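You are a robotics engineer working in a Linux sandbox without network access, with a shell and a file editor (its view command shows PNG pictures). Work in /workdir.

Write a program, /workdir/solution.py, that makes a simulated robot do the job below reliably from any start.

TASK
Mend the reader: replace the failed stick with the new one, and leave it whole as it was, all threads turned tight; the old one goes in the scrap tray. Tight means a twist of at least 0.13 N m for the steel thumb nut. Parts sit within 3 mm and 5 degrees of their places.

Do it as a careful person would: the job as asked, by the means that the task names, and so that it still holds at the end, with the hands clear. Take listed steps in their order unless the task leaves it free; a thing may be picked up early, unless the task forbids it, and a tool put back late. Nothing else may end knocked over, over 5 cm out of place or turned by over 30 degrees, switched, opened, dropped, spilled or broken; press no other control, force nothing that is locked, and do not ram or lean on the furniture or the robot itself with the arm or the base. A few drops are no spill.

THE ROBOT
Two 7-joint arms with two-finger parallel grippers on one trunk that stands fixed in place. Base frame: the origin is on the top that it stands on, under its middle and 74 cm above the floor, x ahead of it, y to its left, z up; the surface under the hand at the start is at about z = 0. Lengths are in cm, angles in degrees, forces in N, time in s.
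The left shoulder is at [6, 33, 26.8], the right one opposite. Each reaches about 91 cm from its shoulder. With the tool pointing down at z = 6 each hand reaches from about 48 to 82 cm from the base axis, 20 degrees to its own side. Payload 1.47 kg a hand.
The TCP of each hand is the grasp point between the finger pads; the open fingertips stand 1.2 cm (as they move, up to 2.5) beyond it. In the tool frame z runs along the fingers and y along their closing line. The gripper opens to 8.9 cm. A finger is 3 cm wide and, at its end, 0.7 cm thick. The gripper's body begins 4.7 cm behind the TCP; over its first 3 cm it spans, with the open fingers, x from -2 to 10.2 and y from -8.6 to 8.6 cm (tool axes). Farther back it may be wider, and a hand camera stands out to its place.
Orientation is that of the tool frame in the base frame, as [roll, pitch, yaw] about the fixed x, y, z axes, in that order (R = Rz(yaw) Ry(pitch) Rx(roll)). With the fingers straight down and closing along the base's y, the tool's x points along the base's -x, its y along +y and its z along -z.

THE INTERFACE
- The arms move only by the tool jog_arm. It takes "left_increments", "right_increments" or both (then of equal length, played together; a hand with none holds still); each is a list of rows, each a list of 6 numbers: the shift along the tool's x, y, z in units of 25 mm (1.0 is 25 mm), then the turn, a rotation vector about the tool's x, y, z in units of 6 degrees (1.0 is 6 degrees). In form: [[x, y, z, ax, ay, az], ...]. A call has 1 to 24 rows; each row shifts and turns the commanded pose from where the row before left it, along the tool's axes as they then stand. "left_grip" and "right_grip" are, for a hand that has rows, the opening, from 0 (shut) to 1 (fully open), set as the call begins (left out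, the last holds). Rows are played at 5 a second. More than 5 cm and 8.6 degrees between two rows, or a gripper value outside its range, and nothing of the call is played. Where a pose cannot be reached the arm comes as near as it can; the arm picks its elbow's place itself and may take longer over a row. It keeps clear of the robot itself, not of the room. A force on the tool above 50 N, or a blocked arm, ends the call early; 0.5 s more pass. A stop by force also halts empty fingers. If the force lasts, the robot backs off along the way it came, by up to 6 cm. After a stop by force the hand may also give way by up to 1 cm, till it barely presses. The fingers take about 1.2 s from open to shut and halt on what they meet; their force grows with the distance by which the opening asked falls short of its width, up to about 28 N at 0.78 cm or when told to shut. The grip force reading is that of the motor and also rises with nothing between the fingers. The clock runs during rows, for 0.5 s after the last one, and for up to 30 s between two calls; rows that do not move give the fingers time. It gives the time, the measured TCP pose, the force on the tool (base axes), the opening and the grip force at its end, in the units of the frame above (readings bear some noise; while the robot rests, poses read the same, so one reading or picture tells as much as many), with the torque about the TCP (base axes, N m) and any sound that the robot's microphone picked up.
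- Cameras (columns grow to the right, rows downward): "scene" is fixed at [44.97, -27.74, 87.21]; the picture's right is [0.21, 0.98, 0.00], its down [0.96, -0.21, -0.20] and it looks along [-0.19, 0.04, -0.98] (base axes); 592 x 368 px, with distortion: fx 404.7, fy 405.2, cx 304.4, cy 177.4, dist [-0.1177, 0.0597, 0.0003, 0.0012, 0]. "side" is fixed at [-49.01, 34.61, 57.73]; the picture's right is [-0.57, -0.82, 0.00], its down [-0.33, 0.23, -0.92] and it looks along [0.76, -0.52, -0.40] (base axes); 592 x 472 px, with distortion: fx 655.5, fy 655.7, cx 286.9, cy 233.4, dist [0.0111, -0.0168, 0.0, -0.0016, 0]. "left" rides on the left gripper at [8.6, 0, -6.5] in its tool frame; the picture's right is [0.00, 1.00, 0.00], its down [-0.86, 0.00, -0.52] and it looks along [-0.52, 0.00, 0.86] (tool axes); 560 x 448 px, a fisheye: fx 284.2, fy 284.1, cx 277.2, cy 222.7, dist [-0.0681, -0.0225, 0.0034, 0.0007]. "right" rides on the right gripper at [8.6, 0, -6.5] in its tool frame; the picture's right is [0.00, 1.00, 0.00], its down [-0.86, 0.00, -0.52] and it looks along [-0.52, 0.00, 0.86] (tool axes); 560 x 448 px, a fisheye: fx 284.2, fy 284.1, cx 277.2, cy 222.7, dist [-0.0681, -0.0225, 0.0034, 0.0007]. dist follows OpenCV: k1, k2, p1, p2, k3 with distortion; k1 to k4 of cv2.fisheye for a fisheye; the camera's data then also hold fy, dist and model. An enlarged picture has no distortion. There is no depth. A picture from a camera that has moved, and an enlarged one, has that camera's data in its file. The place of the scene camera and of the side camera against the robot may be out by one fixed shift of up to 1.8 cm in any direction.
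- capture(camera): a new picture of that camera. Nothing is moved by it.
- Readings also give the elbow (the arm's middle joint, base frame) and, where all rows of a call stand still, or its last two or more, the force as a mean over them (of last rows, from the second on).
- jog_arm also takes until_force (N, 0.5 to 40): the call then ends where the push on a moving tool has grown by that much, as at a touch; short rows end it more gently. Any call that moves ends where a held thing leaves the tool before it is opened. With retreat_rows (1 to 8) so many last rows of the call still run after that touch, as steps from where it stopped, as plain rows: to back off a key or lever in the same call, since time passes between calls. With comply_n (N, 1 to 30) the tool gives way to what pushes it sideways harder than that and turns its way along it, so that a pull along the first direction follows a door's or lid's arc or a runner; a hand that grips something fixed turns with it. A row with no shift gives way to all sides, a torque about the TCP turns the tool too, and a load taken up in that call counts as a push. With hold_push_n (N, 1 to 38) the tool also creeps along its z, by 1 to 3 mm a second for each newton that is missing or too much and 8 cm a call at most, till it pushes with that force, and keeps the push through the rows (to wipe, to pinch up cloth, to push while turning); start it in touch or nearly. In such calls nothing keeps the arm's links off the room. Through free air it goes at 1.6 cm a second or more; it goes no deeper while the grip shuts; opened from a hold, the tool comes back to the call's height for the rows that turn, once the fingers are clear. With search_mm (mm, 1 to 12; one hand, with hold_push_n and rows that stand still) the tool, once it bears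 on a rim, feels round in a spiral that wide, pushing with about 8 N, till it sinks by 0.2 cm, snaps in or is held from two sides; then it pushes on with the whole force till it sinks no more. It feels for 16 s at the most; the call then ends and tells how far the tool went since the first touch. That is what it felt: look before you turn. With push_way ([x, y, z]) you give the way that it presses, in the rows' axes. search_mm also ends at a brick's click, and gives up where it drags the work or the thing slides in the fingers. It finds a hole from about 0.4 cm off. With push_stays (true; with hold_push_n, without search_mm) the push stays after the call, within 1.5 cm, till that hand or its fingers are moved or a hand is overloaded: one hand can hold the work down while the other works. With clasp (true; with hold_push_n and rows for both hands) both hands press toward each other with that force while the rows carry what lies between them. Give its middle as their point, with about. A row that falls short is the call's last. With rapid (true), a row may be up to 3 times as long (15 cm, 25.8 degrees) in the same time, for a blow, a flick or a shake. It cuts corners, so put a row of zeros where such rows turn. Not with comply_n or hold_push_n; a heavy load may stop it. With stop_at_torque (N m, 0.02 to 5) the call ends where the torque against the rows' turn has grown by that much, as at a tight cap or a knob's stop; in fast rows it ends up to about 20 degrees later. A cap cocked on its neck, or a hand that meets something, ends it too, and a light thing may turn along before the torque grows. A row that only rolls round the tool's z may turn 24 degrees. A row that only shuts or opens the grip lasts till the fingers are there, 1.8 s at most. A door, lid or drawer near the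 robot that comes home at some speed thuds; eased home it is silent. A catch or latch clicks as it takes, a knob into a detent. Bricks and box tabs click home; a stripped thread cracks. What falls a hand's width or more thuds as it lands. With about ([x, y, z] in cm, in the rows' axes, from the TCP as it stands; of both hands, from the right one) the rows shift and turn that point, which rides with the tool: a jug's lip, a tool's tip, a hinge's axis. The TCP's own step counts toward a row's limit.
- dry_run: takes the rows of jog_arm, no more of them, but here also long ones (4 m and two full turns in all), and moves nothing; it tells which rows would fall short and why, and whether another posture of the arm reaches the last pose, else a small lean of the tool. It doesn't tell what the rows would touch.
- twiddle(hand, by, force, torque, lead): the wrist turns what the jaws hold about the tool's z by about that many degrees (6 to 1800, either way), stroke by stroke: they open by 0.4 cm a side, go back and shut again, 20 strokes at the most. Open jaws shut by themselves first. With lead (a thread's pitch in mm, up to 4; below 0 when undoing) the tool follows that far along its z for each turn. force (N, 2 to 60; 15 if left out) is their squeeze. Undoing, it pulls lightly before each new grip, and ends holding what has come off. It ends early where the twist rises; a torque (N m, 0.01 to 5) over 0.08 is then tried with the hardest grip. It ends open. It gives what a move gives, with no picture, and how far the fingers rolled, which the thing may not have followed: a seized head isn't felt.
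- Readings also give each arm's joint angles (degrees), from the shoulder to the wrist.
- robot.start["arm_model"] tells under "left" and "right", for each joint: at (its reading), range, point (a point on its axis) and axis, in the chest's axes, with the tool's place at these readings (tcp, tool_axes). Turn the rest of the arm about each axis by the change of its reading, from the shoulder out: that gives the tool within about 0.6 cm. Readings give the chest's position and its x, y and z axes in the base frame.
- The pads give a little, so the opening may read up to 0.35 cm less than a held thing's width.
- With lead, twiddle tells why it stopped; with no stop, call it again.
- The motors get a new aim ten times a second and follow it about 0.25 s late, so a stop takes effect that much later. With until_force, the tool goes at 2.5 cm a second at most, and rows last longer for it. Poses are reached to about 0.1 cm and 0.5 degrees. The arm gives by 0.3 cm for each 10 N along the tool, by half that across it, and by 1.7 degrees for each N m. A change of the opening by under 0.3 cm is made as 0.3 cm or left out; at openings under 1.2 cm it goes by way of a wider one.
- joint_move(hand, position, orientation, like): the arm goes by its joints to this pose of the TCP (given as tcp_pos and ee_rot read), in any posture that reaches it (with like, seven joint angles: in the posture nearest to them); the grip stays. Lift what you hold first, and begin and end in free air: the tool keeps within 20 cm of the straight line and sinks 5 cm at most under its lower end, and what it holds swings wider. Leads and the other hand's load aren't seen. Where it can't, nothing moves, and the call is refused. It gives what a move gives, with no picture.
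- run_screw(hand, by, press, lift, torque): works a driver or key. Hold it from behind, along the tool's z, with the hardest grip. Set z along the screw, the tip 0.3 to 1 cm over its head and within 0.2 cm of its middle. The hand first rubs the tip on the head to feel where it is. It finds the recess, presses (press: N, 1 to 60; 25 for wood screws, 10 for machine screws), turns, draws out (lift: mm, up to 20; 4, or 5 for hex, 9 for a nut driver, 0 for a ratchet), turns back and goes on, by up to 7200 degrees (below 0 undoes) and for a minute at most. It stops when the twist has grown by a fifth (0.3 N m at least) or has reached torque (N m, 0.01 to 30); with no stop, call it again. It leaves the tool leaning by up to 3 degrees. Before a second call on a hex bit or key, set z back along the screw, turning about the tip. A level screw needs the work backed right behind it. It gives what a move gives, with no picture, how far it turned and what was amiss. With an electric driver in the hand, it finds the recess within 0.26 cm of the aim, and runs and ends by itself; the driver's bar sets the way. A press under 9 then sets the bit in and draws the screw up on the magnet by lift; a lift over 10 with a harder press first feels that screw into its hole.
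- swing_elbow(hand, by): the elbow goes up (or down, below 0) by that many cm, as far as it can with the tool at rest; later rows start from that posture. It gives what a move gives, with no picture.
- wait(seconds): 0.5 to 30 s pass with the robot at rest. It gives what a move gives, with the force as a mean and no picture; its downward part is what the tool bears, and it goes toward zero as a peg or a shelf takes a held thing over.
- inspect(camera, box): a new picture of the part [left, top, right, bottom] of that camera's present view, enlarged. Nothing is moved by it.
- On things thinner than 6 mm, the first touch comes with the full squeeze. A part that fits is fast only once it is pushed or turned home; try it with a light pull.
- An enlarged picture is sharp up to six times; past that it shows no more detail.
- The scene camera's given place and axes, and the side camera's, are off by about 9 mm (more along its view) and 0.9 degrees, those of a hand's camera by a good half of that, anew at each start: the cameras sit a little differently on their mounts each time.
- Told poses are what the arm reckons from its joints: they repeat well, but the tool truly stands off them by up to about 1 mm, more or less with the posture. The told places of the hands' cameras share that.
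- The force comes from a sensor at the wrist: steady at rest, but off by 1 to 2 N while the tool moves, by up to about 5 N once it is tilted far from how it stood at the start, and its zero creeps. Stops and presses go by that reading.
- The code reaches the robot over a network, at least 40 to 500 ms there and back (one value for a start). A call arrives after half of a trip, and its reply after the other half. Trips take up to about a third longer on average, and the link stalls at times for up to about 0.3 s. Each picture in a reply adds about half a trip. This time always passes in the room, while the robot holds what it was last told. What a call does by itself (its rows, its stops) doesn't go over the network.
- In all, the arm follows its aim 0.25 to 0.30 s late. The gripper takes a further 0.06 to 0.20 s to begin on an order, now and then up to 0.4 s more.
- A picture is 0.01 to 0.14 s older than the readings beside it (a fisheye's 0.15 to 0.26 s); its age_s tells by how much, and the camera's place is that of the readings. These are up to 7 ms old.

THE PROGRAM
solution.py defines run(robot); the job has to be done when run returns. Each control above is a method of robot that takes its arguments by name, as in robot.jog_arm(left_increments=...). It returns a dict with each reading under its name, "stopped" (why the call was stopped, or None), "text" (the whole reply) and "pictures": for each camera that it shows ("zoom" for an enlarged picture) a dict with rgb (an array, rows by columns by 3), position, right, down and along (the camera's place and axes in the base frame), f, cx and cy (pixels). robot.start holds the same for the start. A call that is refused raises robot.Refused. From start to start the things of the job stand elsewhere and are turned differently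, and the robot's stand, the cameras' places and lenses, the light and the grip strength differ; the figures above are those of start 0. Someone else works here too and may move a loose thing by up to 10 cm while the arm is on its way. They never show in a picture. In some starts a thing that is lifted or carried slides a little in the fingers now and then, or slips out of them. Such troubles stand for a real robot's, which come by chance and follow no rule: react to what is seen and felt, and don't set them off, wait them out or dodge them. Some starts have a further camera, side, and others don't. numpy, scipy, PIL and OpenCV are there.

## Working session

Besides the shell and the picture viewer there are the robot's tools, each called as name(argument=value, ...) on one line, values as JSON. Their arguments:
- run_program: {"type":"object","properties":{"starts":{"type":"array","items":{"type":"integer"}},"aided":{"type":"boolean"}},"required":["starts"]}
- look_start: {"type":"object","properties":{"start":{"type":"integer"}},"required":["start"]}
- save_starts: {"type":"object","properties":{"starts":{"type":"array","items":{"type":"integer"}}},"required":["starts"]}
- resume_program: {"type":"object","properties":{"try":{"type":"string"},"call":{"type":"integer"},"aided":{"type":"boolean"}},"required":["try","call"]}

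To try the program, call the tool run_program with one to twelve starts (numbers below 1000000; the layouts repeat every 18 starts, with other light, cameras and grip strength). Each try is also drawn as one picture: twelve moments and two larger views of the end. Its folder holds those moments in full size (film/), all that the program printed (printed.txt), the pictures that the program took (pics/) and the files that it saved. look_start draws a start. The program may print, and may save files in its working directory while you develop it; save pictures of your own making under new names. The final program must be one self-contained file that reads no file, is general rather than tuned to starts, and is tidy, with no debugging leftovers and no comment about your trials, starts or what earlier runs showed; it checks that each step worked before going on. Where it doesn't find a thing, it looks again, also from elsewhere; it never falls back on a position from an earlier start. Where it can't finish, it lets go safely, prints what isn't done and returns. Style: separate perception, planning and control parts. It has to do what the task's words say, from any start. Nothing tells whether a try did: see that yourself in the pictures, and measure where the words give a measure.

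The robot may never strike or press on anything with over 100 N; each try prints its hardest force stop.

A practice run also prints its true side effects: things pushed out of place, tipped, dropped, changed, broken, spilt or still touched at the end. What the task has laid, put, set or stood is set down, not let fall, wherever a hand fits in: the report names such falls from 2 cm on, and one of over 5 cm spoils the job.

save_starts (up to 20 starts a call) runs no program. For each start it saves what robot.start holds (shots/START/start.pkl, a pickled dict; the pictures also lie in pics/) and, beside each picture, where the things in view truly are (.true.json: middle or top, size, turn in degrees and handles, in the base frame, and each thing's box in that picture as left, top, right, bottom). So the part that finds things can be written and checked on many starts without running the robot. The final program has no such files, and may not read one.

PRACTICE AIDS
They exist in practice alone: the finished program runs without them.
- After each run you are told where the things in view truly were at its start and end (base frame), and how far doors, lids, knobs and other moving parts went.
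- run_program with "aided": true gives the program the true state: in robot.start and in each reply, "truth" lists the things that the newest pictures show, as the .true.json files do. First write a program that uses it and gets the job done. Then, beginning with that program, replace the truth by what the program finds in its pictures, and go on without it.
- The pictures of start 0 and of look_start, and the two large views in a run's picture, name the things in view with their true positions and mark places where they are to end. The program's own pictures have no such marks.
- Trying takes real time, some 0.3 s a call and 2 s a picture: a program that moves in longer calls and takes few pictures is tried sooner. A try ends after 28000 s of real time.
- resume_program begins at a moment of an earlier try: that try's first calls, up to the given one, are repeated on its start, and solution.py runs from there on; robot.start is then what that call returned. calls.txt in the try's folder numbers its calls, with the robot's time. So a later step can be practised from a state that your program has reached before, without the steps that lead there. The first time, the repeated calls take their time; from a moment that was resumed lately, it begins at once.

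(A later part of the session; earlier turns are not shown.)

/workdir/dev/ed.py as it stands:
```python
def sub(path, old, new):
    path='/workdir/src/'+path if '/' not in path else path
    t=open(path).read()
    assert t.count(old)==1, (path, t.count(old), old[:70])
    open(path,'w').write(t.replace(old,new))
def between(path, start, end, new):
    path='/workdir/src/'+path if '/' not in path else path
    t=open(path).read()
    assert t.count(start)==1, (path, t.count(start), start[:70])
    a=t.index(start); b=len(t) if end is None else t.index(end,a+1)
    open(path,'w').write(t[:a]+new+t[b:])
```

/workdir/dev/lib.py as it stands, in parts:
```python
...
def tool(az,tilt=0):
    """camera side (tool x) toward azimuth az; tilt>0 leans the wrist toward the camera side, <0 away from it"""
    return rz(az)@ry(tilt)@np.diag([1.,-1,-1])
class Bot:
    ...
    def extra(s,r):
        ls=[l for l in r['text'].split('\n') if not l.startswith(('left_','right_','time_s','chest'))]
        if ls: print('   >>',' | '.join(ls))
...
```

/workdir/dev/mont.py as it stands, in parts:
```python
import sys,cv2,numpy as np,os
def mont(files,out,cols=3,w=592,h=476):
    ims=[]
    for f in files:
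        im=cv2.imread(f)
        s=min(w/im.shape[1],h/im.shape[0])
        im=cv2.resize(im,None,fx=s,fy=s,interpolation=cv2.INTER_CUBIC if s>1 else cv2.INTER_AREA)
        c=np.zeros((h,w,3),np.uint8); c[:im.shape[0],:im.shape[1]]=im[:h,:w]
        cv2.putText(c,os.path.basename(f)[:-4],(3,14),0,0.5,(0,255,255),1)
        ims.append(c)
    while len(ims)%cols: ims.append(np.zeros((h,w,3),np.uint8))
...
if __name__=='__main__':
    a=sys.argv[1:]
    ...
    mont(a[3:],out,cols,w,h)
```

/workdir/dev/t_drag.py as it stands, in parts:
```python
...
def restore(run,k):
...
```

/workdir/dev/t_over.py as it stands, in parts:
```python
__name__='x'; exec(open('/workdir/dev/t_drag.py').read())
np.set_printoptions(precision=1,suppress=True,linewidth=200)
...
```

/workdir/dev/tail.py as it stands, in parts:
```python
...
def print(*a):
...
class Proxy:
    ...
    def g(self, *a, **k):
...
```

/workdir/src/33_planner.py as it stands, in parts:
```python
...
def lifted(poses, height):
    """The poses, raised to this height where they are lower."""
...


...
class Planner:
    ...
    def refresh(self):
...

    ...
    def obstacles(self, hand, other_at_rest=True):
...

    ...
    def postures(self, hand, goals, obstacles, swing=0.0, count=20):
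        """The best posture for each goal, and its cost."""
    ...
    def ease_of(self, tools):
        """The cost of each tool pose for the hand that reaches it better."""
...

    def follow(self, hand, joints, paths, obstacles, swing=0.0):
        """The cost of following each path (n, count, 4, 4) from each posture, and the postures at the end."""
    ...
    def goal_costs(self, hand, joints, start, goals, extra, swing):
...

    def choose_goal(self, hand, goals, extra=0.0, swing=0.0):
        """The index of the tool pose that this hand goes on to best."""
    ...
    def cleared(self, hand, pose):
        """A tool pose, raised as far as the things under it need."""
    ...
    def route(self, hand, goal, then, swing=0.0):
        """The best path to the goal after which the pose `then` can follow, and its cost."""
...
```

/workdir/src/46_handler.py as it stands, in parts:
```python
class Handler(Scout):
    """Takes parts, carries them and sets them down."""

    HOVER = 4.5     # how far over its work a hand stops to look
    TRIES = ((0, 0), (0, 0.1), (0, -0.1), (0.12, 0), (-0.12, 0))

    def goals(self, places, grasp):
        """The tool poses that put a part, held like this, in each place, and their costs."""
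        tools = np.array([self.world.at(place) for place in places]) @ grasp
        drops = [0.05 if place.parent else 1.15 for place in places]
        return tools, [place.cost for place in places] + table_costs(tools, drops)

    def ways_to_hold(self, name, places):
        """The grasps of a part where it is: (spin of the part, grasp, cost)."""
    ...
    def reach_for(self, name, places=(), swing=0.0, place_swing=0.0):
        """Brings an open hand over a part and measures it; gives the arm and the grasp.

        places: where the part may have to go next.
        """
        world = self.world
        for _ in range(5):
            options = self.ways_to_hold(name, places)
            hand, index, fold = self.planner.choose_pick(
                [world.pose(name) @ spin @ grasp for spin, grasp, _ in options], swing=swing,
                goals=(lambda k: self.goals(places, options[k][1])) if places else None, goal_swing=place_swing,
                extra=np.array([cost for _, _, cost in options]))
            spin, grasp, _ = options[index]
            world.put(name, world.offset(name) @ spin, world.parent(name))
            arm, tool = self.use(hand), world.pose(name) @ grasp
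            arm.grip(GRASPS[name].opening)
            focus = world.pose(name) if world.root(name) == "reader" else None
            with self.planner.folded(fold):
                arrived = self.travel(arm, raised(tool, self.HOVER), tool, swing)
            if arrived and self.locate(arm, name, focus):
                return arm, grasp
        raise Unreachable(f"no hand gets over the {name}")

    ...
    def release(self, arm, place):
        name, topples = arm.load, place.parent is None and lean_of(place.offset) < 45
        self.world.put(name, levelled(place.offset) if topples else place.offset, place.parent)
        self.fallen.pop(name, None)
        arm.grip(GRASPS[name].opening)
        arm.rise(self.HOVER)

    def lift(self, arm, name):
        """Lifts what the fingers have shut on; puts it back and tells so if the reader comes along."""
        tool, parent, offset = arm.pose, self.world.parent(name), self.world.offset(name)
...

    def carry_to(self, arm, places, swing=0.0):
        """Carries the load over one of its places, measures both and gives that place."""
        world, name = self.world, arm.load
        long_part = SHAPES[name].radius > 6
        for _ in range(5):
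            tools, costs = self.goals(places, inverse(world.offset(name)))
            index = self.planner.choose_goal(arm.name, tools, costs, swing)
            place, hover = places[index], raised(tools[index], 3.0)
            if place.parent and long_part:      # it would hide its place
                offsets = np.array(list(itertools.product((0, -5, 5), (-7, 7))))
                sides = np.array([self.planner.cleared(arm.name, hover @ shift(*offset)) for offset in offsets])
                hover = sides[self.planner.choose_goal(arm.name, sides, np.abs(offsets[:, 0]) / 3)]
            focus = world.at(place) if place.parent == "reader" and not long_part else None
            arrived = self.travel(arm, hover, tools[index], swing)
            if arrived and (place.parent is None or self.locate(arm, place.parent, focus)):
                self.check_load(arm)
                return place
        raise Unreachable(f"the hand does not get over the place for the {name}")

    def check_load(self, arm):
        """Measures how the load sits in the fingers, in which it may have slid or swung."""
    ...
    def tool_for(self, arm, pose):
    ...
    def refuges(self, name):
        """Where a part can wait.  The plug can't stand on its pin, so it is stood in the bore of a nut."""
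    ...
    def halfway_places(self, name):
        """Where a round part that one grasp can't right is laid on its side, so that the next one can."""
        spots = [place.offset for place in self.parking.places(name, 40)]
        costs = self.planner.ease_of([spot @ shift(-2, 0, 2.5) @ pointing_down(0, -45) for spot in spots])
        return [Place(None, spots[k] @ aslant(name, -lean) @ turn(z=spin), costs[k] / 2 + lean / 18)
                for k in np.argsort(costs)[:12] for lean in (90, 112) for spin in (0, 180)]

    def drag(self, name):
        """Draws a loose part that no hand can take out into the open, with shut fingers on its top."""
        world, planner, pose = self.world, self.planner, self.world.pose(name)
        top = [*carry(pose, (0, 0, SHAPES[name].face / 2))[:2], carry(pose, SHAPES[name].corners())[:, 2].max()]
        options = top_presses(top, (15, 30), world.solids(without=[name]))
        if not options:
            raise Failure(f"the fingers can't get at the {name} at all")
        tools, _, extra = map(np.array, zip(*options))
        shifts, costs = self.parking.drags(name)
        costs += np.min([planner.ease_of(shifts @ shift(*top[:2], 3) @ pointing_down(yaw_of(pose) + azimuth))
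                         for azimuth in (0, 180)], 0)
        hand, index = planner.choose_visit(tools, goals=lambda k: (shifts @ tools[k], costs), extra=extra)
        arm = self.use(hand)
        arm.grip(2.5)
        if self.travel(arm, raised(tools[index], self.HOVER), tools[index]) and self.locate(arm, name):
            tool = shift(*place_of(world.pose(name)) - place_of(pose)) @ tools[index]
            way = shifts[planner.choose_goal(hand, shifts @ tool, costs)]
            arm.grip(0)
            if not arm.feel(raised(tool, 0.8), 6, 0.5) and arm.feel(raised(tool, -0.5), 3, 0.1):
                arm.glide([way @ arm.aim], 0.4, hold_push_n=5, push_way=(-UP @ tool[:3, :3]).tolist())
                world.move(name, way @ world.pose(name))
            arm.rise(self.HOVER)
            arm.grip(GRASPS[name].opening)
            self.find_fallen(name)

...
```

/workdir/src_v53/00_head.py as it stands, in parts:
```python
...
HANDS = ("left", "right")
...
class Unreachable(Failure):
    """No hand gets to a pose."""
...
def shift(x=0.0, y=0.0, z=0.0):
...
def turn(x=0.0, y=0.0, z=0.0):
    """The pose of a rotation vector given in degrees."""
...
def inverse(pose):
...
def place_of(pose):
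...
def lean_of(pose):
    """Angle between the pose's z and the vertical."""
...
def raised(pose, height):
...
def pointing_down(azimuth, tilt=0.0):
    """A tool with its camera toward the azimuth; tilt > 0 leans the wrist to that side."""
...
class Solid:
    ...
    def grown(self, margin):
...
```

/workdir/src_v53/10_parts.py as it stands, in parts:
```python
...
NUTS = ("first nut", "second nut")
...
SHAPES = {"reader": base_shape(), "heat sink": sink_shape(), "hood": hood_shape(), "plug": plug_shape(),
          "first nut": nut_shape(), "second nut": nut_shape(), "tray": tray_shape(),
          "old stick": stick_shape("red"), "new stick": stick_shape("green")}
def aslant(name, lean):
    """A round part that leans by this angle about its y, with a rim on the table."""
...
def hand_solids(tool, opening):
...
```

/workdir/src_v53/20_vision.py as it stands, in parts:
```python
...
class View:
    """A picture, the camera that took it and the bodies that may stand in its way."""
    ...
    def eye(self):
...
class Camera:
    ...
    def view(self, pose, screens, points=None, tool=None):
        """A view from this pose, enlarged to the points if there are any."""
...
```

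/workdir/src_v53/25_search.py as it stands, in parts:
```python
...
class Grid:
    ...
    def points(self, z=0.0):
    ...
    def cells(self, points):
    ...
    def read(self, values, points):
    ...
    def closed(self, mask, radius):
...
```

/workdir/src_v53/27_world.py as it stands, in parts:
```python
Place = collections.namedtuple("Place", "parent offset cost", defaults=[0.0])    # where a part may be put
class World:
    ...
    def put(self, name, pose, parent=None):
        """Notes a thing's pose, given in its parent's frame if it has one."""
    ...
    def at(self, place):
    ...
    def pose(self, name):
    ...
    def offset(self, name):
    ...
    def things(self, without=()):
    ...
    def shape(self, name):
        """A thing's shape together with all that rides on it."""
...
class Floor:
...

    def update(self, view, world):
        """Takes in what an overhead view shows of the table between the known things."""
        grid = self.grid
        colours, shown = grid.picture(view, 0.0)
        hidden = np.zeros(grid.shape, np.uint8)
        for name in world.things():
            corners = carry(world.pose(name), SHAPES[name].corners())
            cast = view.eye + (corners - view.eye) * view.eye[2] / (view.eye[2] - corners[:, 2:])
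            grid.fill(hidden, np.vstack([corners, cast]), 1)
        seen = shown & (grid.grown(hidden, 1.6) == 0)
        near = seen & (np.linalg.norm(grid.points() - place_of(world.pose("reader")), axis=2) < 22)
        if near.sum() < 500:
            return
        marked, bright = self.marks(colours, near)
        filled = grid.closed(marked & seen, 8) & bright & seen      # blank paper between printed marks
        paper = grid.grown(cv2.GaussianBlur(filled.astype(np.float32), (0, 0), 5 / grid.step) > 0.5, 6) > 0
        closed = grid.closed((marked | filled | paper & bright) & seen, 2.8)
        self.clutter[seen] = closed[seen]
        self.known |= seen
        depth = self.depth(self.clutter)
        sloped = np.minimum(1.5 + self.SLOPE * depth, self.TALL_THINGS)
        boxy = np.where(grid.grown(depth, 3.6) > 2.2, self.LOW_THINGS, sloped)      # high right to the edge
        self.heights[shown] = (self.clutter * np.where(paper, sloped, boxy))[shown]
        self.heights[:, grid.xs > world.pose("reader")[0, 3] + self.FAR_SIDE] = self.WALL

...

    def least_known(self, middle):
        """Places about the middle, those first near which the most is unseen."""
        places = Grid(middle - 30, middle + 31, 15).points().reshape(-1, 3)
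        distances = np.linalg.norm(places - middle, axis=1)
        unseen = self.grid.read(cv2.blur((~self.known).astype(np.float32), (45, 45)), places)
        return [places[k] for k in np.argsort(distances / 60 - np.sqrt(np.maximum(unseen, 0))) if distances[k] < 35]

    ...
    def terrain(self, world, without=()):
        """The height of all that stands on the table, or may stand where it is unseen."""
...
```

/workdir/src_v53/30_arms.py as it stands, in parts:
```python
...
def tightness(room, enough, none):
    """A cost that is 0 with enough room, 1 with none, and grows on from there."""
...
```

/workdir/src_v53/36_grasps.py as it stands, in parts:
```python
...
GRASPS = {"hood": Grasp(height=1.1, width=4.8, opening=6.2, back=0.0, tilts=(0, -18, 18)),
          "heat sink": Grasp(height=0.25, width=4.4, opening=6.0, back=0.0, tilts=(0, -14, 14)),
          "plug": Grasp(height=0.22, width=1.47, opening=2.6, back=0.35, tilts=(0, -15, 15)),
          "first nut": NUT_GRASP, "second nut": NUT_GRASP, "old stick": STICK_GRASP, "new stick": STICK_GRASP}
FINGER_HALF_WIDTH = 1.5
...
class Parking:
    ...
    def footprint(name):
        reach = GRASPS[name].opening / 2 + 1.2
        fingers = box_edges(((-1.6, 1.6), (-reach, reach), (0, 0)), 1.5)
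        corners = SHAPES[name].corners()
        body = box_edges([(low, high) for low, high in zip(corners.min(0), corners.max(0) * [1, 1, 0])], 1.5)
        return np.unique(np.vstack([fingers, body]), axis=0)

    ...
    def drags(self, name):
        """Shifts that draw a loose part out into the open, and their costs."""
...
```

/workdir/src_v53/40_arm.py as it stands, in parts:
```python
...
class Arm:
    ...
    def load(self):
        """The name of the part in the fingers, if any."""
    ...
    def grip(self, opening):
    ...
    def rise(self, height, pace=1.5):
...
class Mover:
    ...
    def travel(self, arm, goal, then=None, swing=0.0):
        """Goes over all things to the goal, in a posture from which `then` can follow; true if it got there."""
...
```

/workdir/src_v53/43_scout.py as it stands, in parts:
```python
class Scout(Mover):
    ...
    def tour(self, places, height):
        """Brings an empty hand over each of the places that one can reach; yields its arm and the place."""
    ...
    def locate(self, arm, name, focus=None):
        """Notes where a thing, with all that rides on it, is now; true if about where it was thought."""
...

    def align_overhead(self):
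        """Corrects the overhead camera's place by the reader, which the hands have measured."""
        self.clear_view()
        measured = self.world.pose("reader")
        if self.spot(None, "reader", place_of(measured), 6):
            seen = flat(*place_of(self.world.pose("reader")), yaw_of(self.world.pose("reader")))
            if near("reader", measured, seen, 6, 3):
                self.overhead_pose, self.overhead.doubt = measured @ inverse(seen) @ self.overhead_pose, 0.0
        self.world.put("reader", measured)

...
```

```bash
cd /workdir && sed -n 1,98p src/36_grasps.py; cat > dev/t_184.py <<'EOF'
__name__='x'; exec(open('/workdir/dev/t_drag.py').read())
np.set_printoptions(precision=1,suppress=True,linewidth=200)
run='053_start184'; job=restore(run,7); w=job.world; P=job.planner; name='plug'
print([(n,place_of(w.pose(n))[:2]) for n in ('reader','tray','new stick','first nut','second nut','hood','heat sink')])
for n in (422,454,617,667):
    v=pickle.load(open(f'/workdir/runs/{run}/v_{n:04d}.pkl','rb')); w.places.update(v['places']); w.put(name,v['result']); job.fallen[name]=[]; P.refresh()
    places=job.refuges(name); options=job.ways_to_hold(name,places); tools=np.array([w.pose(name)@s@g for s,g,_ in options]); extra=np.array([c for _,_,c in options])
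    print(n,place_of(w.pose(name)),'axis',w.pose(name)[:3,2],len(options))
    rows=[]
    for h in HANDS:
        j,c=P.postures(h,tools,P.obstacles(h)); c=c+extra; rank=np.argsort(np.argsort(c))
        for k in np.where(c<25)[0]:
            T,e=job.goals(places,options[k][1]); g=P.goal_costs(h,j[k],tools[k],T,e,0.)
            rows.append((c[k]+g[:16].min(),c[k]+g[16:].min(),h,rank[k],c[k],extra[k],180-lean_of(tools[k]),180-lean_of(T[0]),e[:16].min(),g[:16].min()))
    for r in sorted(rows)[:3]+sorted(rows,key=lambda r:r[1])[:1]: print('  ',[round(float(x),1) if not isinstance(x,str) else x for x in r])
EOF
python3 dev/t_184.py
```

```text
Grasp = collections.namedtuple("Grasp", "height width opening back tilts")
NUT_GRASP = Grasp(height=0.33, width=2.1, opening=3.2, back=0.0, tilts=(0,))
STICK_GRASP = Grasp(height=0.18, width=2.2, opening=3.2, back=0.0, tilts=(0, -14, 14))
GRASPS = {"hood": Grasp(height=1.1, width=4.8, opening=6.2, back=0.0, tilts=(0, -18, 18)),
          "heat sink": Grasp(height=0.25, width=4.4, opening=6.0, back=0.0, tilts=(0, -14, 14)),
          "plug": Grasp(height=0.22, width=1.47, opening=2.6, back=0.35, tilts=(0, -15, 15)),
          "first nut": NUT_GRASP, "second nut": NUT_GRASP, "old stick": STICK_GRASP, "new stick": STICK_GRASP}
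FINGER_HALF_WIDTH = 1.5


def grasp_pose(grasp, azimuth, tilt):
    """The tool in a part's frame: jaws across the azimuth, the fingers' lowest corner at the grasp's height."""
    height = grasp.height + FINGER_HALF_WIDTH * np.sin(np.radians(abs(tilt)))
    return shift(-grasp.back, 0, height) @ pointing_down(azimuth, tilt) @ shift(z=-finger_reach(grasp.width))


def grasps_of(name, azimuths=(0, 180)):
    """The ways to hold a part, each with a cost."""
    grasp = GRASPS[name]
    return [(grasp_pose(grasp, azimuth, tilt), 1.0 * (tilt != 0) + abs(wrap(2 * azimuth)) / 100)
            for azimuth in azimuths for tilt in grasp.tilts]


def plug_grasps():
    """Ways to hold the plug in its hole, the open fingers clear of the stick: (tool, opening, cost)."""
    opening, stick = GRASPS["plug"].opening, SHAPES["old stick"].solids[0].moved(SEATS["old stick"])
    options = [(SEATS["plug"] @ turn(z=yaw) @ shift(-back) @ pose, opening, cost + abs(yaw) / 40 + back)
               for yaw, back in ((0, 0), *itertools.product((-25, 25), (0, 0.56))) for pose, cost in grasps_of("plug")]
    return [option for option in options if stick.distance(carry(option[0], finger_points(opening))).min() > 0.1]


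def table_costs(tools, drops):
    """The cost of each tool pose for meeting the table, which may stop the fingers short by so much."""
    def lowest(points):
        return (tools[:, 2, :3] @ points.T).min(1) + tools[:, 2, 3]

    fingers = lowest(finger_points(2.0))
    return 100 * ((lowest(HAND_BODY) < 0.8) | (fingers < -np.array(drops))) + 3 * ramp(fingers, 0, -1)


def fallen_grasps(name, pose, solids, random):
    """The ways to hold a part that lies anyhow among these solids: (spin of the part, grasp, cost)."""
    grasp, shape = GRASPS[name], SHAPES[name]
    if shape.repeat:
        headings = list(itertools.product((0,), (0, 180), (0, -15, 15, -30, 30)))
    else:
        level = np.degrees(np.arctan2(pose[2, 1], pose[2, 0]))
        headings = list(itertools.product(level + np.arange(0, 360, 30), (0,), range(-180, 180, 15)))
    spots = np.array(list(itertools.product(np.linspace(-2.2, 2.2, 5) if shape.repeat else (0,),   # along the part
                                            (0, -1.1, 1.1), (0.55, 0.35, 0.2, 0))))     # across the pad, and up it
    spot_costs = 0.5 * np.abs(spots[:, :2]).sum(1) + 4 * tightness(spots[:, 2], 0.45, 0)
    waist, tip = shape.corners()[:, 2].max() / 2, finger_reach(grasp.width)
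    fingers = np.vstack([finger_points(grasp.opening), finger_points(grasp.width)])
    fingers = fingers[fingers[:, 2] > tip - 3]

    def room(tools, points):
        points = np.einsum("nij,pj->npi", tools[:, :3, :3], points) + tools[:, None, :3, 3]
        return np.min([points[..., 2]] + [solid.distance(points) for solid in solids], axis=(0, 2))

    options = []
    for spin, azimuth, tilt in headings:
        frame, heading = pose @ turn(z=spin), pointing_down(azimuth, tilt)
        lean, roll = 180 - lean_of(frame @ heading), abs(frame[2, 1])
        if lean < 66 and roll < 0.65:
            grasps = np.array([shift(along, 0, waist) @ heading @ shift(x, 0, up - tip) for along, x, up in spots])
            gaps = np.minimum(room(frame @ grasps, fingers), room(frame @ grasps, HAND_BODY) - 0.6)
            costs = spot_costs + random.uniform(0, 0.7, len(gaps))
            costs += 3 * tightness(gaps, 0.35, 0.05) + 100 * (gaps < 0.05)
            if costs.min() < 100:
                options.append((turn(z=spin), grasps[costs.argmin()],
                                costs.min() + lean / 60 + 2 * roll + abs(tilt) / 30 * bool(shape.repeat)))
    if not options:
        raise Unreachable(f"the fingers can't get at the {name} where it lies")
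    return options


def presses(spot, sides, tilts, solids=SHAPES["reader"].solids[1:]):
    """Ways to put shut fingers on a spot among solids, the wrist leaning to a side: (tool, opening, cost)."""
    tip = np.array([(x, y, finger_reach(0)) for x in (-FINGER_HALF_WIDTH, FINGER_HALF_WIDTH) for y in (-0.7, 0.7)])
    fingers, options = finger_points(0), []
    for side, tilt, azimuth in itertools.product(sides, tilts, range(0, 360, 45)):
        pose = turn(z=side) @ turn(y=tilt) @ pointing_down(azimuth)
        corners = carry(pose, tip)
        lowest = corners[corners[:, 2] < corners[:, 2].min() + 0.01].mean(0)
        pose = shift(*(spot - lowest)) @ pose
        if min(solid.distance(carry(pose, fingers)).min() for solid in solids) > 0.25:
            options.append((pose, 0.0, (tilt - tilts[0]) / 30 + 0.4 * (azimuth % 90 != 0)))
    return options


def stick_presses():
    """Ways to hold the reader down by its stick, leaning away from the plug."""
    top = SEATS["old stick"][2, 3] + STICK_HEIGHT
    return [(pose, opening, cost + tipping) for x, tipping in ((1.0, 0), (1.8, 0.5), (2.9, 2))
            for pose, opening, cost in presses((x, 0, top), (-70, -35, 0, 35, 70), (18, 27, 36))]

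[('reader', array([30. ,  5.2])), ('tray', array([ 30.1, -11.7])), ('new stick', array([ 12.4, -11.9])), ('first nut', array([40.3,  4.8])), ('second nut', array([40.1, -1.3])), ('hood', array([ 32.6, -28.4])), ('heat sink', array([17.6,  6.2]))]
422 [ 20.6 -23.    0.8] axis [0. 1. 0.] 13
   [121.0, 15.9, 'left', 7.0, 10.1, 7.7, 29.9, 60.0, 102.4, 110.9]
   [121.1, 23.5, 'left', 9.0, 12.0, 8.0, 44.9, 45.0, 101.4, 109.0]
   [122.2, 15.0, 'right', 1.0, 8.0, 7.7, 29.9, 60.0, 102.4, 114.1]
   [127.9, 11.4, 'left', 0.0, 6.0, 5.9, 0.1, 90.0, 100.0, 121.9]
454 [ 17.  -17.5   0.8] axis [ 0.8 -0.5 -0. ] 13
   [116.8, 14.5, 'left', 9.0, 8.7, 8.2, 31.5, 60.0, 102.2, 108.1]
   [117.0, 14.6, 'left', 10.0, 8.7, 8.5, 46.5, 45.0, 101.0, 108.3]
   [121.6, 15.2, 'right', 6.0, 9.5, 8.2, 31.5, 60.0, 102.2, 112.1]
   [127.8, 11.2, 'left', 1.0, 5.9, 5.8, 1.5, 90.0, 100.0, 121.9]
617 [ 20.  -24.2   0.8] axis [0.9 0.5 0. ] 13
   [115.8, 13.2, 'left', 2.0, 7.2, 7.1, 29.7, 60.0, 102.4, 108.6]
   [116.8, 13.8, 'left', 4.0, 7.8, 7.8, 44.7, 45.0, 101.4, 109.0]
   [121.5, 12.5, 'right', 0.0, 7.2, 7.1, 29.7, 60.0, 102.4, 114.3]
   [128.1, 11.6, 'left', 0.0, 6.2, 5.8, 0.3, 90.0, 100.0, 121.9]
667 [ 21.4 -25.5   0.8] axis [0.9 0.5 0. ] 13
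   [115.1, 11.8, 'left', 2.0, 6.6, 6.6, 29.6, 60.0, 102.4, 108.6]
   [116.2, 12.3, 'left', 4.0, 7.2, 7.2, 44.6, 45.0, 101.4, 109.0]
   [122.8, 11.5, 'left', 1.0, 6.4, 6.4, 14.6, 75.0, 103.0, 116.4]
   [127.4, 10.6, 'left', 0.0, 5.5, 5.4, 0.4, 90.0, 100.0, 121.9]
```

```bash
cd /workdir && grep -n -E "^(PIN_LENGTH|PLUG_|NUT_|STUD_|THREAD)|PIN_LENGTH *[,=]" src/10_parts.py | head; grep -n "def plug_shape" -A12 src/10_parts.py; grep -n "def fallen_plug_shape" -A14 src/10_parts.py; grep -n "def finger_points" -B1 -A8 src/10_parts.py; grep -n "def finger_reach" -A5 src/10_parts.py; sed -n 231,240p src/10_parts.py; awk '$1>=985 && $1<=1026' runs/053_start184/log.txt | grep -v -E "ROUTE|APPROACH|FALLEN plug 1" | cut -c1-200 | tail -32
```

```text
6:STUD_X, STUD_TOP, PLATE_TOP = 8.0, 3.9, 1.2
11:THREAD_LENGTH = 0.5     # a nut that has run off its thread rests this much above its seat
12:PLUG_PROUD = 0.16       # a plug that has not snapped in stands this much above its seat
14:NUT_HEIGHT, STICK_HEIGHT, PLUG_HEIGHT, PIN_LENGTH, TRAY_FLOOR = 1.1, 0.8, 1.225, 0.8, 0.4
164:    for z, radius, weight in ((PLUG_HEIGHT, 0.68, 0.5), (1.135, 0.74, 0.5), (0, 0.74, 0.5), (-PIN_LENGTH, 0.14, 0.3)):
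169:    shape.block(polygon(0, 0, 0.13), -PIN_LENGTH, -0.55)
162:def plug_shape():
163-    shape = Shape(PLUG_HEIGHT, 0, spacing=0.1)
164-    for z, radius, weight in ((PLUG_HEIGHT, 0.68, 0.5), (1.135, 0.74, 0.5), (0, 0.74, 0.5), (-PIN_LENGTH, 0.14, 0.3)):
165-        shape.circle(0, 0, z, radius, weight)
166-    shape.block(polygon(0, 0, 0.67), 1.135, PLUG_HEIGHT - 0.01)
167-    shape.rod(0, 0, 0.74, 0, 1.13)
168-    shape.rod(0, 0, 0.25, -0.55, 0, 0.5)
169-    shape.block(polygon(0, 0, 0.13), -PIN_LENGTH, -0.55)
170-    shape.paint("yellow", (-0.3, 0, 0.3), (-0.3, 0, 0.3), PLUG_HEIGHT)
171-    return shape
172-
173-
174-def fallen_nut_shape():
185:def fallen_plug_shape():
186-    shape = plug_shape()
187-    for radius, z in ((0.75, 0.3), (0.75, 0.9), (0.25, -0.5)):
188-        shape.paint_round("yellow", radius, z)
189-    return shape
190-
191-
192-def stick_shape(label):
193-    echoes = [0.4 * k for k in range(-4, 5) if k]
194-    shape = Shape(STICK_HEIGHT, 360, spacing=0.15, echoes=echoes, telltales=(label, "copper"))
195-    shape.slab(rectangle(-3.4, 3.4, 1.1), 0, STICK_HEIGHT - 0.01)
196-    shape.loop(rectangle(-3.0, 3.0, 0.95), STICK_HEIGHT - 0.01)
197-    shape.loop(rectangle(-4.38, -3.4, 1.1), 0.22, 2.2, sides=(0, 2, 3))      # only the ends show which way it lies
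198-    shape.loop(rectangle(3.4, 3.82, 1.0), 0.22, 2.2, sides=(0, 1, 2))
199-    shape.block(rectangle(-4.38, -3.4, 1.1), 0.1, 0.22)
269-
270:def finger_points(opening):
271-    return np.vstack([box_edges(box, 0.35) for box in hand_boxes(opening)[:4]])
272-
273-
274-def hand_points(opening):
275-    return np.vstack([box_edges(box, 1.2) for box in hand_boxes(opening)])
238:def finger_reach(opening):
239-    """How far the fingertips stand beyond the TCP."""
240-    return np.sqrt(5.5 ** 2 - (opening / 2 - 0.9) ** 2) - 3.0
241-
242-
243-def hand_boxes(opening):
UPRIGHT = np.eye(4)
FALLEN_SHAPES = {**SHAPES, "plug": fallen_plug_shape(), **dict.fromkeys(NUTS, fallen_nut_shape())}
RESTS = {**dict.fromkeys(SHAPES, [UPRIGHT]),        # the ways in which a part may lie after a fall
         **{nut: [UPRIGHT, aslant(nut, -90)] for nut in NUTS},
         "plug": [UPRIGHT, aslant("plug", -90), aslant("plug", 180)]}


def finger_reach(opening):
    """How far the fingertips stand beyond the TCP."""
    return np.sqrt(5.5 ** 2 - (opening / 2 - 0.9) ** 2) - 3.0
1007 2182.3 TRAVEL True cpu 0.7
1008 2183.1   jog_a r 1 [0. 0. 0. 0. 0. 0.] grip=2.6 -> [-38.99, -58.99, 33.99] [-179.9, -0.2, -150.1] F [0.4, -0.6, -1.1] T [0.07, 0.06, 0.02] w 2.59   
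1009 2185.8   jog_a r 7 [-3.98  0.01 -0.01 -0.05 -0.1   0.07] -> [-35.54, -57.02, 33.97] [179.8, 0.3, -150.0] F [0.0, -0.3, -1.2] T [0.03, -0.01, 0.02] w 2.59   
1010 2191.5   joint r 1 [0. 0. 0. 0. 0. 0.] -> [25.26, -9.98, 34.03] [-179.9, -0.2, -91.7] F [0.0, -0.4, -1.2] T [0.04, -0.01, 0.02] w 2.59 q [102 -45 -33 128 -23  92 168]  
1011 2195.7   jog_a r 17 [-3.63  7.61 26.99 -0.12 59.63 -0.03] -> [17.31, -19.4, 7.2] [179.8, -59.5, -91.8] F [-0.2, 0.1, -1.1] T [-0.16, -0.04, 0.05] w 2.59 q [102  15 -31 143 -10  82 167]  
1011 2195.7 TRAVEL True cpu 0.8
1012 2195.7 FALLEN plug 3 0.81 [ 17.3  -21.44   0.6 ] yaw -179.8 lean 89.8 
1012 2195.7 LOCATE True cpu 0.8
1013 2198.5   jog_a r 6 [-1.82  0.54  1.06  2.98  0.14  5.19] force=6 -> [16.83, -19.38, 5.05] [-168.4, -59.4, -102.0] F [-0.4, -0.2, -1.3] T [-0.15, -0.06, 0.08] w 2.59   
1014 2200.5   jog_a r 7 [-2.07 -0.02  1.2   0.01 -0.04  0.02] force=5 -> [17.11, -19.36, 2.74] [-168.4, -59.4, -101.9] F [-0.1, 0.2, 0.0] T [-0.09, -0.04, 0.06] w 2.59   
1014 2200.5 COME_DOWN True cpu 0.0
1015 2202.0   jog_a r 1 [0. 0. 0. 0. 0. 0.] grip=0.47 -> [17.11, -19.37, 2.73] [-168.4, -59.4, -101.9] F [-0.1, -0.4, -0.9] T [-0.09, -0.04, 0.04] w 1.47   
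1015 2202.0 CLOSE_ON True cpu 0.0
1016 2204.6   jog_a r 10 [ 1.9  -0.21 -1.11  0.02  0.06 -0.06] force=9 -> [17.11, -19.38, 4.88] [-168.4, -59.4, -101.9] F [-0.1, -0.3, -1.7] T [-0.19, -0.04, 0.04] w 1.47   
1017 2210.3   jog_a r 24 [-18.42 -18.74  -5.12 -10.28 -88.58  13.4 ] -> [39.68, 2.68, 6.17] [-179.7, 30.0, -106.8] F [0.2, -0.2, -1.6] T [0.12, -0.02, 0.03] w 1.47 q [ 80  16 -32 136  86  19  77]  
1018 2211.2   jog_a r 1 [0. 0. 0. 0. 0. 0.] -> [39.67, 2.67, 6.14] [-179.7, 30.0, -106.8] F [0.3, -0.2, -1.6] T [0.11, 0.0, 0.03] w 1.47   
1018 2211.2 TRAVEL True cpu 0.1
1019 2211.2 RATE first nut right 0.94 [40.25  4.88 -0.  ] yaw 28.1 moved [ 0.04  0.09 -0.   -0.    0.    0.  ] 
1019 2211.2 LOCATE True cpu 0.0
1020 2211.2 REFIT plug on right True rating 0.74 moved [ 0.01  0.01 -0.04  0.01 -0.17 -0.  ] 
1021 2213.1   jog_a r 4 [ 0.81  0.07  1.63 -0.14 -0.09  0.07] -> [39.63, 2.76, 4.35] [179.7, 30.0, -107.1] F [0.2, -0.6, -0.8] T [0.11, 0.01, 0.05] w 1.44   
1022 2215.9   jog_a r 11 [ 0.43 -0.    0.74  0.    0.    0.  ] force=4.5 -> [39.61, 2.75, 3.58] [179.7, 30.1, -107.1] F [0.4, -0.5, -0.9] T [0.09, 0.03, 0.06] w 1.44   
1022 2215.9 THREAD_ON True cpu 0.0
1023 2217.8   jog_a r 6 [ 0.24 -0.    0.42  0.    0.    0.  ] force=7 -> [39.63, 2.79, 3.24] [179.7, 30.2, -107.1] F [-0.6, -1.6, 3.0] T [0.13, 0.0, 0.05] w 1.44   
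1023 2217.8 SLIDE_ON True cpu 0.0
1024 2219.4   jog_a r 1 [0. 0. 0. 0. 0. 0.] grip=2.6 -> [39.63, 2.79, 3.24] [179.7, 30.0, -107.1] F [0.2, -0.6, -1.3] T [0.15, 0.0, 0.05] w 2.56   
1025 2221.1   jog_a r 5 [-2.26  0.02 -3.89  0.    0.    0.  ] -> [39.59, 2.78, 7.6] [179.7, 30.1, -107.1] F [0.5, -0.6, -1.5] T [0.17, 0.04, 0.06] w 2.56 q [ 80  13 -32 137  80  18  82]  
1026 2221.1 REFIT plug on first nut True rating 0.92 moved [ 0.14  0.03  0.   -0.   -0.03 -0.  ] 
1026 2221.1 CONFIRM True cpu 0.0
1026 2221.1 MOVE_PART True cpu 5.4
1026 2221.1 ===== 8 draw the old stick from its socket
1026 2221.1 CHOOSE_VISIT ('right', np.int64(1)) cpu 0.0
```

```bash
cd /workdir && for f in $(grep -l "PRINT Trouble: the plug" runs/0[45]*/log.txt); do echo $f $(grep -c "FIND_FALLEN plug" $f) $(grep -c "PRINT Trouble: the plug" $f) $(grep -c "mended" $f); done
```

```text
runs/049_start123/log.txt 3 2 1
runs/049_start138/log.txt 3 1 1
runs/050_start144/log.txt 0 2 0
runs/053_start184/log.txt 22 3 1
```

```bash
cd /workdir && cat > /tmp/e4.py <<'EOF'
exec(open('/workdir/dev/ed.py').read())
# A: the way from the side viewpoint
between('src/46_handler.py','''        long_part = SHAPES[name].radius > 6
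''','''        raise Unreachable(f"the hand does not get over the place for''','''        for _ in range(5):
            tools, costs = self.goals(places, inverse(world.offset(name)))
            index = self.planner.choose_goal(arm.name, tools, costs, swing)
            place, hover = places[index], raised(tools[index], self.LOAD_HOVER)
            hides_place = place.parent and SHAPES[name].radius > 6
            focus = world.at(place) if place.parent == "reader" and not hides_place else None
            arrived = self.travel(arm, self.beside(arm, hover) if hides_place else hover, tools[index], swing)
            if arrived and (place.parent is None or self.locate(arm, place.parent, focus)):
                self.check_load(arm)
                hover = raised(self.tool_for(arm, world.at(place)), self.LOAD_HOVER)
                if not hides_place or self.follow(arm, self.planner.route(arm.name, hover, hover)[0]):
                    return place
''')
sub('src/46_handler.py','''    def carry_to(self, arm''','''    def beside(self, arm, tool):
        """A tool pose to one side of this one, from which the camera sees past a long load."""
        offsets = np.array(list(itertools.product((0, -5, 5), (-7, 7))))
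        sides = [self.planner.cleared(arm.name, lifted(tool @ shift(*offset), tool[2, 3])) for offset in offsets]
        return sides[self.planner.choose_goal(arm.name, sides, np.abs(offsets[:, 0]) / 3)]

    def carry_to(self, arm''')
sub('src/46_handler.py','''    HOVER = 4.5     # how far over its work a hand stops to look
    TRIES = ((0, 0), (0, 0.1), (0, -0.1), (0.12, 0), (-0.12, 0))
''','''    HOVER, LOAD_HOVER = 4.5, 3.0    # how far over its work a hand stops to look, empty and with a load
    TRIES = ((0, 0), (0, 0.1), (0, -0.1), (0.12, 0), (-0.12, 0))

    def __init__(self, robot):
        super().__init__(robot)
        self.half_turns = collections.Counter()     # how often running each part was laid on its side
''')
# C: righting a plug
sub('src/46_handler.py','drops = [0.05 if place.parent else 1.15 for place in places]','drops = [0.4 if place.parent in NUTS else 0.05 if place.parent else 1.15 for place in places]')
sub('src/46_handler.py','''        self.fallen.pop(name, None)
        arm.grip(GRASPS[name].opening)
        arm.rise(self.HOVER)

    def lift(''','''        self.fallen.pop(name, None)
        self.half_turns[name] = 0 if place.parent or topples else self.half_turns[name] + 1
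        arm.grip(GRASPS[name].opening)
        arm.rise(self.HOVER)

    def lift(''')
sub('src/46_handler.py','''        costs = self.planner.ease_of([spot @ shift(-2, 0, 2.5) @ pointing_down(0, -45) for spot in spots])
        return [Place(None, spots[k] @ aslant(name, -lean) @ turn(z=spin), costs[k] / 2 + lean / 18)
''','''        costs = self.planner.ease_of([spot @ shift(-2, 0, 2.6) @ pointing_down(0, -60) for spot in spots])
        costs = (costs - costs.min()) / 2 + 4 * min(self.half_turns[name], 2)
        return [Place(None, spots[k] @ aslant(name, -lean) @ turn(z=spin), costs[k] + lean / 18)
''')
sub('src/36_grasps.py','''    spots = np.array(list(itertools.product(np.linspace(-2.2, 2.2, 5) if shape.repeat else (0,),   # along the part
                                            (0, -1.1, 1.1), (0.55, 0.35, 0.2, 0))))     # across the pad, and up it
    spot_costs = 0.5 * np.abs(spots[:, :2]).sum(1) + 4 * tightness(spots[:, 2], 0.45, 0)
''','''    spots = np.array(list(itertools.product(np.linspace(-2.2, 2.2, 5) if shape.repeat else (0,),   # along the part
                                            (0.55, 0.35, 0.2, 0))))                                 # up the pad
    spot_costs = 0.5 * np.abs(spots[:, 0]) + 4 * tightness(spots[:, 1], 0.45, 0)
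''')
sub('src/36_grasps.py','''    for spin, azimuth, tilt in headings:
''','''    for (spin, azimuth, tilt), across in itertools.product(headings, (0, -1.1, 1.1)):
''')
sub('src/36_grasps.py','''heading @ shift(x, 0, up - tip) for along, x, up in spots])''','''heading @ shift(across, 0, up - tip) for along, up in spots])''')
sub('src/36_grasps.py','''            costs = spot_costs + random.uniform(0, 0.7, len(gaps))
''','''            costs = spot_costs + abs(across) / 2 + random.uniform(0, 0.7, len(gaps))
''')
# E: nothing may lie under the middle of a parked part either
sub('src/36_grasps.py','''        return np.unique(np.vstack([fingers, body]), axis=0)''','''        return np.unique(np.vstack([fingers, body, body * [1, 0, 0]]), axis=0)''')
# B: the table where the overhead camera can't see it
sub('src/27_world.py','''    def update(self, view, world):
        """Takes in what an overhead view shows of the table between the known things."""
''','''    def update(self, view, world, wanted=True):
        """Takes in what a view from above shows of the table between the known things, in the wanted cells."""
''')
sub('src/27_world.py','''        self.clutter[seen] = closed[seen]
''','''        seen, shown = seen & wanted, shown & wanted
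        self.clutter[seen] = closed[seen]
''')
sub('src/27_world.py','''    def least_known(self''','''    def unseen_round(self, place, radius):
        return np.isnan(self.heights) & (np.linalg.norm(self.grid.points() - place * [1, 1, 0], axis=2) < radius)

    def least_known(self''')
sub('src/43_scout.py','''    def align_overhead(self):''','''    def map_round(self, name):
        """Looks with a hand at the table round a part, where the robot hides it from the overhead camera."""
        place, reader = place_of(self.world.pose(name)), place_of(self.world.pose("reader"))
        for share in (0.3, 0, 0.6):
            if self.floor.unseen_round(place, 8).any():
                for arm, _ in self.tour([place + share * (reader - place)], 24):
                    self.floor.update(self.view(arm), self.world, self.floor.unseen_round(place, 16))

    def align_overhead(self):''')
sub('src/46_handler.py','''        world, planner, pose = self.world, self.planner, self.world.pose(name)
''','''        self.map_round(name)
        world, planner, pose = self.world, self.planner, self.world.pose(name)
''')
EOF
python3 /tmp/e4.py; python3 dev/undefined.py; sed -n '/^class View/,/^class /p' src/20_vision.py | head -90; cat dev/views.py; ls runs/053_start180/pics | grep right.png
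```

```text
undefined {}
attrs set()
unused []
long lines []
class View:
    """A picture, the camera that took it and the bodies that may stand in its way."""

    def __init__(self, picture, pose, screens=(), tool=None):
        self.lens = {key: value for key, value in picture.items() if key != "rgb"}
        self.rgb = np.ascontiguousarray(picture["rgb"])
        self.pose, self.screens, self.tool = pose, list(screens), tool
        self.size = np.array(self.rgb.shape[1::-1])
        self.smooth = cv2.GaussianBlur(self.rgb.astype(np.float32), (0, 0), 1.0)

    @property
    def eye(self):
        return self.pose[:3, 3]

    def project(self, points):
        return project(self.lens, self.pose, points)

    def scale(self, point):
        """Pixels for each cm at this point."""
        return self.lens["f"] / np.linalg.norm(point - self.eye)

    def sees(self, points, solids=(), border=3):
        pixels = self.project(points)
        seen = ((pixels > border) & (pixels < self.size - 1 - border)).all(1)
        seen &= unit(points - self.eye) @ self.pose[:3, 2] > 0.45
        for solid in itertools.chain(solids, self.screens):
            seen[seen] = ~solid.hides(points[seen], self.eye)
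        return seen

    def colours(self, pixels):
        """The smoothed colours at an array of pixels of shape (rows, columns, 2)."""
        return cv2.remap(self.smooth, pixels.astype(np.float32), None, cv2.INTER_LINEAR,
                         borderMode=cv2.BORDER_REPLICATE)


def project(lens, pose, points):
    local = (points - pose[:3, 3]) @ pose[:3, :3]
    xy = local[..., :2] / np.maximum(local[..., 2:], 1e-3)
    model, k = lens.get("model"), lens.get("dist")
    if model == "fisheye":
        radius = np.maximum(np.linalg.norm(xy, axis=-1, keepdims=True), 1e-9)
        angle = np.arctan(radius)
        xy = xy / radius * angle * np.polyval([k[3], k[2], k[1], k[0], 1], angle ** 2)
    elif k is not None:
        x, y = xy[..., 0], xy[..., 1]
        square = np.minimum(x * x + y * y, 4.0)
        gain = np.polyval([k[4], k[1], k[0], 1], square)
        xy = np.stack([x * gain + 2 * k[2] * x * y + k[3] * (square + 2 * x * x),
                       y * gain + k[2] * (square + 2 * y * y) + 2 * k[3] * x * y], -1)
    return xy * [lens["f"], lens.get("fy", lens["f"])] + [lens["cx"], lens["cy"]]


class Camera:
exec(open('/workdir/dev/offline.py').read())
def load(path):
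    d=pickle.load(open(path,'rb')); pic=dict(d['lens']); pic['rgb']=cv2.imdecode(d['png'],1)
    v=View(pic,d['pose'],[Solid(*s) for s in d['screens']],d['tool']); W=World(); W.places.update(d['places'])
    return d,v,W
000_right.png
016_right.png
072_right.png
078_right.png
084_right.png
089_right.png
```

```bash
cd /workdir && cat > dev/t_fill.py <<'EOF'
__name__='x'; exec(open('/workdir/dev/t_drag.py').read())
import json
run='053_start180'; ims=[]
for n in ('078','089'):
    job=restore(run,1); w=job.world; f=job.floor
    d=json.load(open(f'/workdir/runs/{run}/pics/{n}_right.json')); d['rgb']=cv2.imread(f'/workdir/runs/{run}/pics/{n}_right.png')[:,:,::-1]
    pose=np.eye(4); pose[:3,:3]=np.array([d['right'],d['down'],d['along']]).T; pose[:3,3]=d['position']
    a=job.arms['right']; tool=pose@inverse(a.mount)
    v=View(d,pose,[s.grown(.15) for s in hand_solids(tool,8.9)[:8]],tool); place=place_of(w.pose('new stick'))
    print(place_of(tool).round(1),f.unseen_round(place,8).sum()); f.update(v,w,f.unseen_round(place,16)); print(f.unseen_round(place,8).sum())
    im = np.zeros((*f.grid.shape, 3), np.uint8); im[f.known] = 90; im[f.clutter] = (0, 0, 200); im[..., 1] = np.maximum(im[..., 1], np.clip(f.terrain(w) * 25, 0, 255))
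    cv2.imwrite(f'/tmp/f{n}.png',im.transpose(1,0,2))
    s,c=job.parking.drags('new stick'); print(np.sort(c)[:6].round(1))
EOF
python3 dev/t_fill.py; python3 dev/mont.py dev/m.png 2 640x448 /tmp/f078.png runs/053_start180/pics/078_right.png /tmp/f089.png runs/053_start180/pics/089_right.png; python3 dev/t_184.py
```

```text
[ 15.2 -15.5  26.8] 1178
91
[0.  0.  0.  0.  0.  0.4]
[ 14.9 -45.6  26.8] 1178
0
[0. 0. 0. 0. 0. 0.]
[('reader', array([30. ,  5.2])), ('tray', array([ 30.1, -11.7])), ('new stick', array([ 12.4, -11.9])), ('first nut', array([40.3,  4.8])), ('second nut', array([40.1, -1.3])), ('hood', array([ 32.6, -28.4])), ('heat sink', array([17.6,  6.2]))]
422 [ 20.6 -23.    0.8] axis [0. 1. 0.] 25
   [117.1, 13.0, 'left', 11.0, 8.0, 8.0, 14.9, 75.0, 100.0, 109.1]
   [118.2, 17.6, 'left', 20.0, 12.5, 12.5, 14.9, 75.0, 100.0, 105.7]
   [118.6, 15.3, 'left', 15.0, 9.9, 7.3, 29.9, 60.0, 102.4, 108.6]
   [127.5, 10.6, 'left', 0.0, 5.5, 5.5, 0.1, 90.0, 100.0, 122.0]
454 [ 17.  -17.5   0.8] axis [ 0.8 -0.5 -0. ] 23
   [116.6, 13.8, 'left', 15.0, 8.4, 7.9, 31.5, 60.0, 102.2, 108.1]
   [117.5, 13.9, 'left', 16.0, 8.5, 8.3, 46.5, 45.0, 101.4, 108.9]
   [118.0, 13.9, 'left', 17.0, 8.9, 8.9, 16.5, 75.0, 100.0, 109.2]
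   [127.6, 10.7, 'left', 1.0, 5.5, 5.5, 1.5, 90.0, 100.0, 122.1]
617 [ 20.  -24.2   0.8] axis [0.9 0.5 0. ] 25
   [115.8, 13.6, 'left', 3.0, 7.2, 7.1, 29.7, 60.0, 102.4, 108.6]
   [116.0, 14.0, 'left', 7.0, 7.6, 7.6, 44.7, 45.0, 101.0, 108.3]
   [116.7, 12.9, 'left', 6.0, 7.6, 7.6, 14.7, 75.0, 100.0, 109.1]
   [122.3, 11.2, 'left', 0.0, 6.0, 5.9, 0.3, 90.0, 100.0, 116.4]
667 [ 21.4 -25.5   0.8] axis [0.9 0.5 0. ] 27
   [11.4, 13.8, 'left', 8.0, 8.1, 7.7, 29.6, 60.0, 0.0, 3.3]
   [20.2, 13.4, 'right', 5.0, 8.1, 7.7, 29.6, 60.0, 0.0, 12.1]
   [115.0, 11.9, 'left', 2.0, 6.5, 6.5, 29.6, 60.0, 102.4, 108.6]
   [127.3, 10.7, 'left', 0.0, 5.4, 5.3, 0.4, 90.0, 100.0, 121.9]
```

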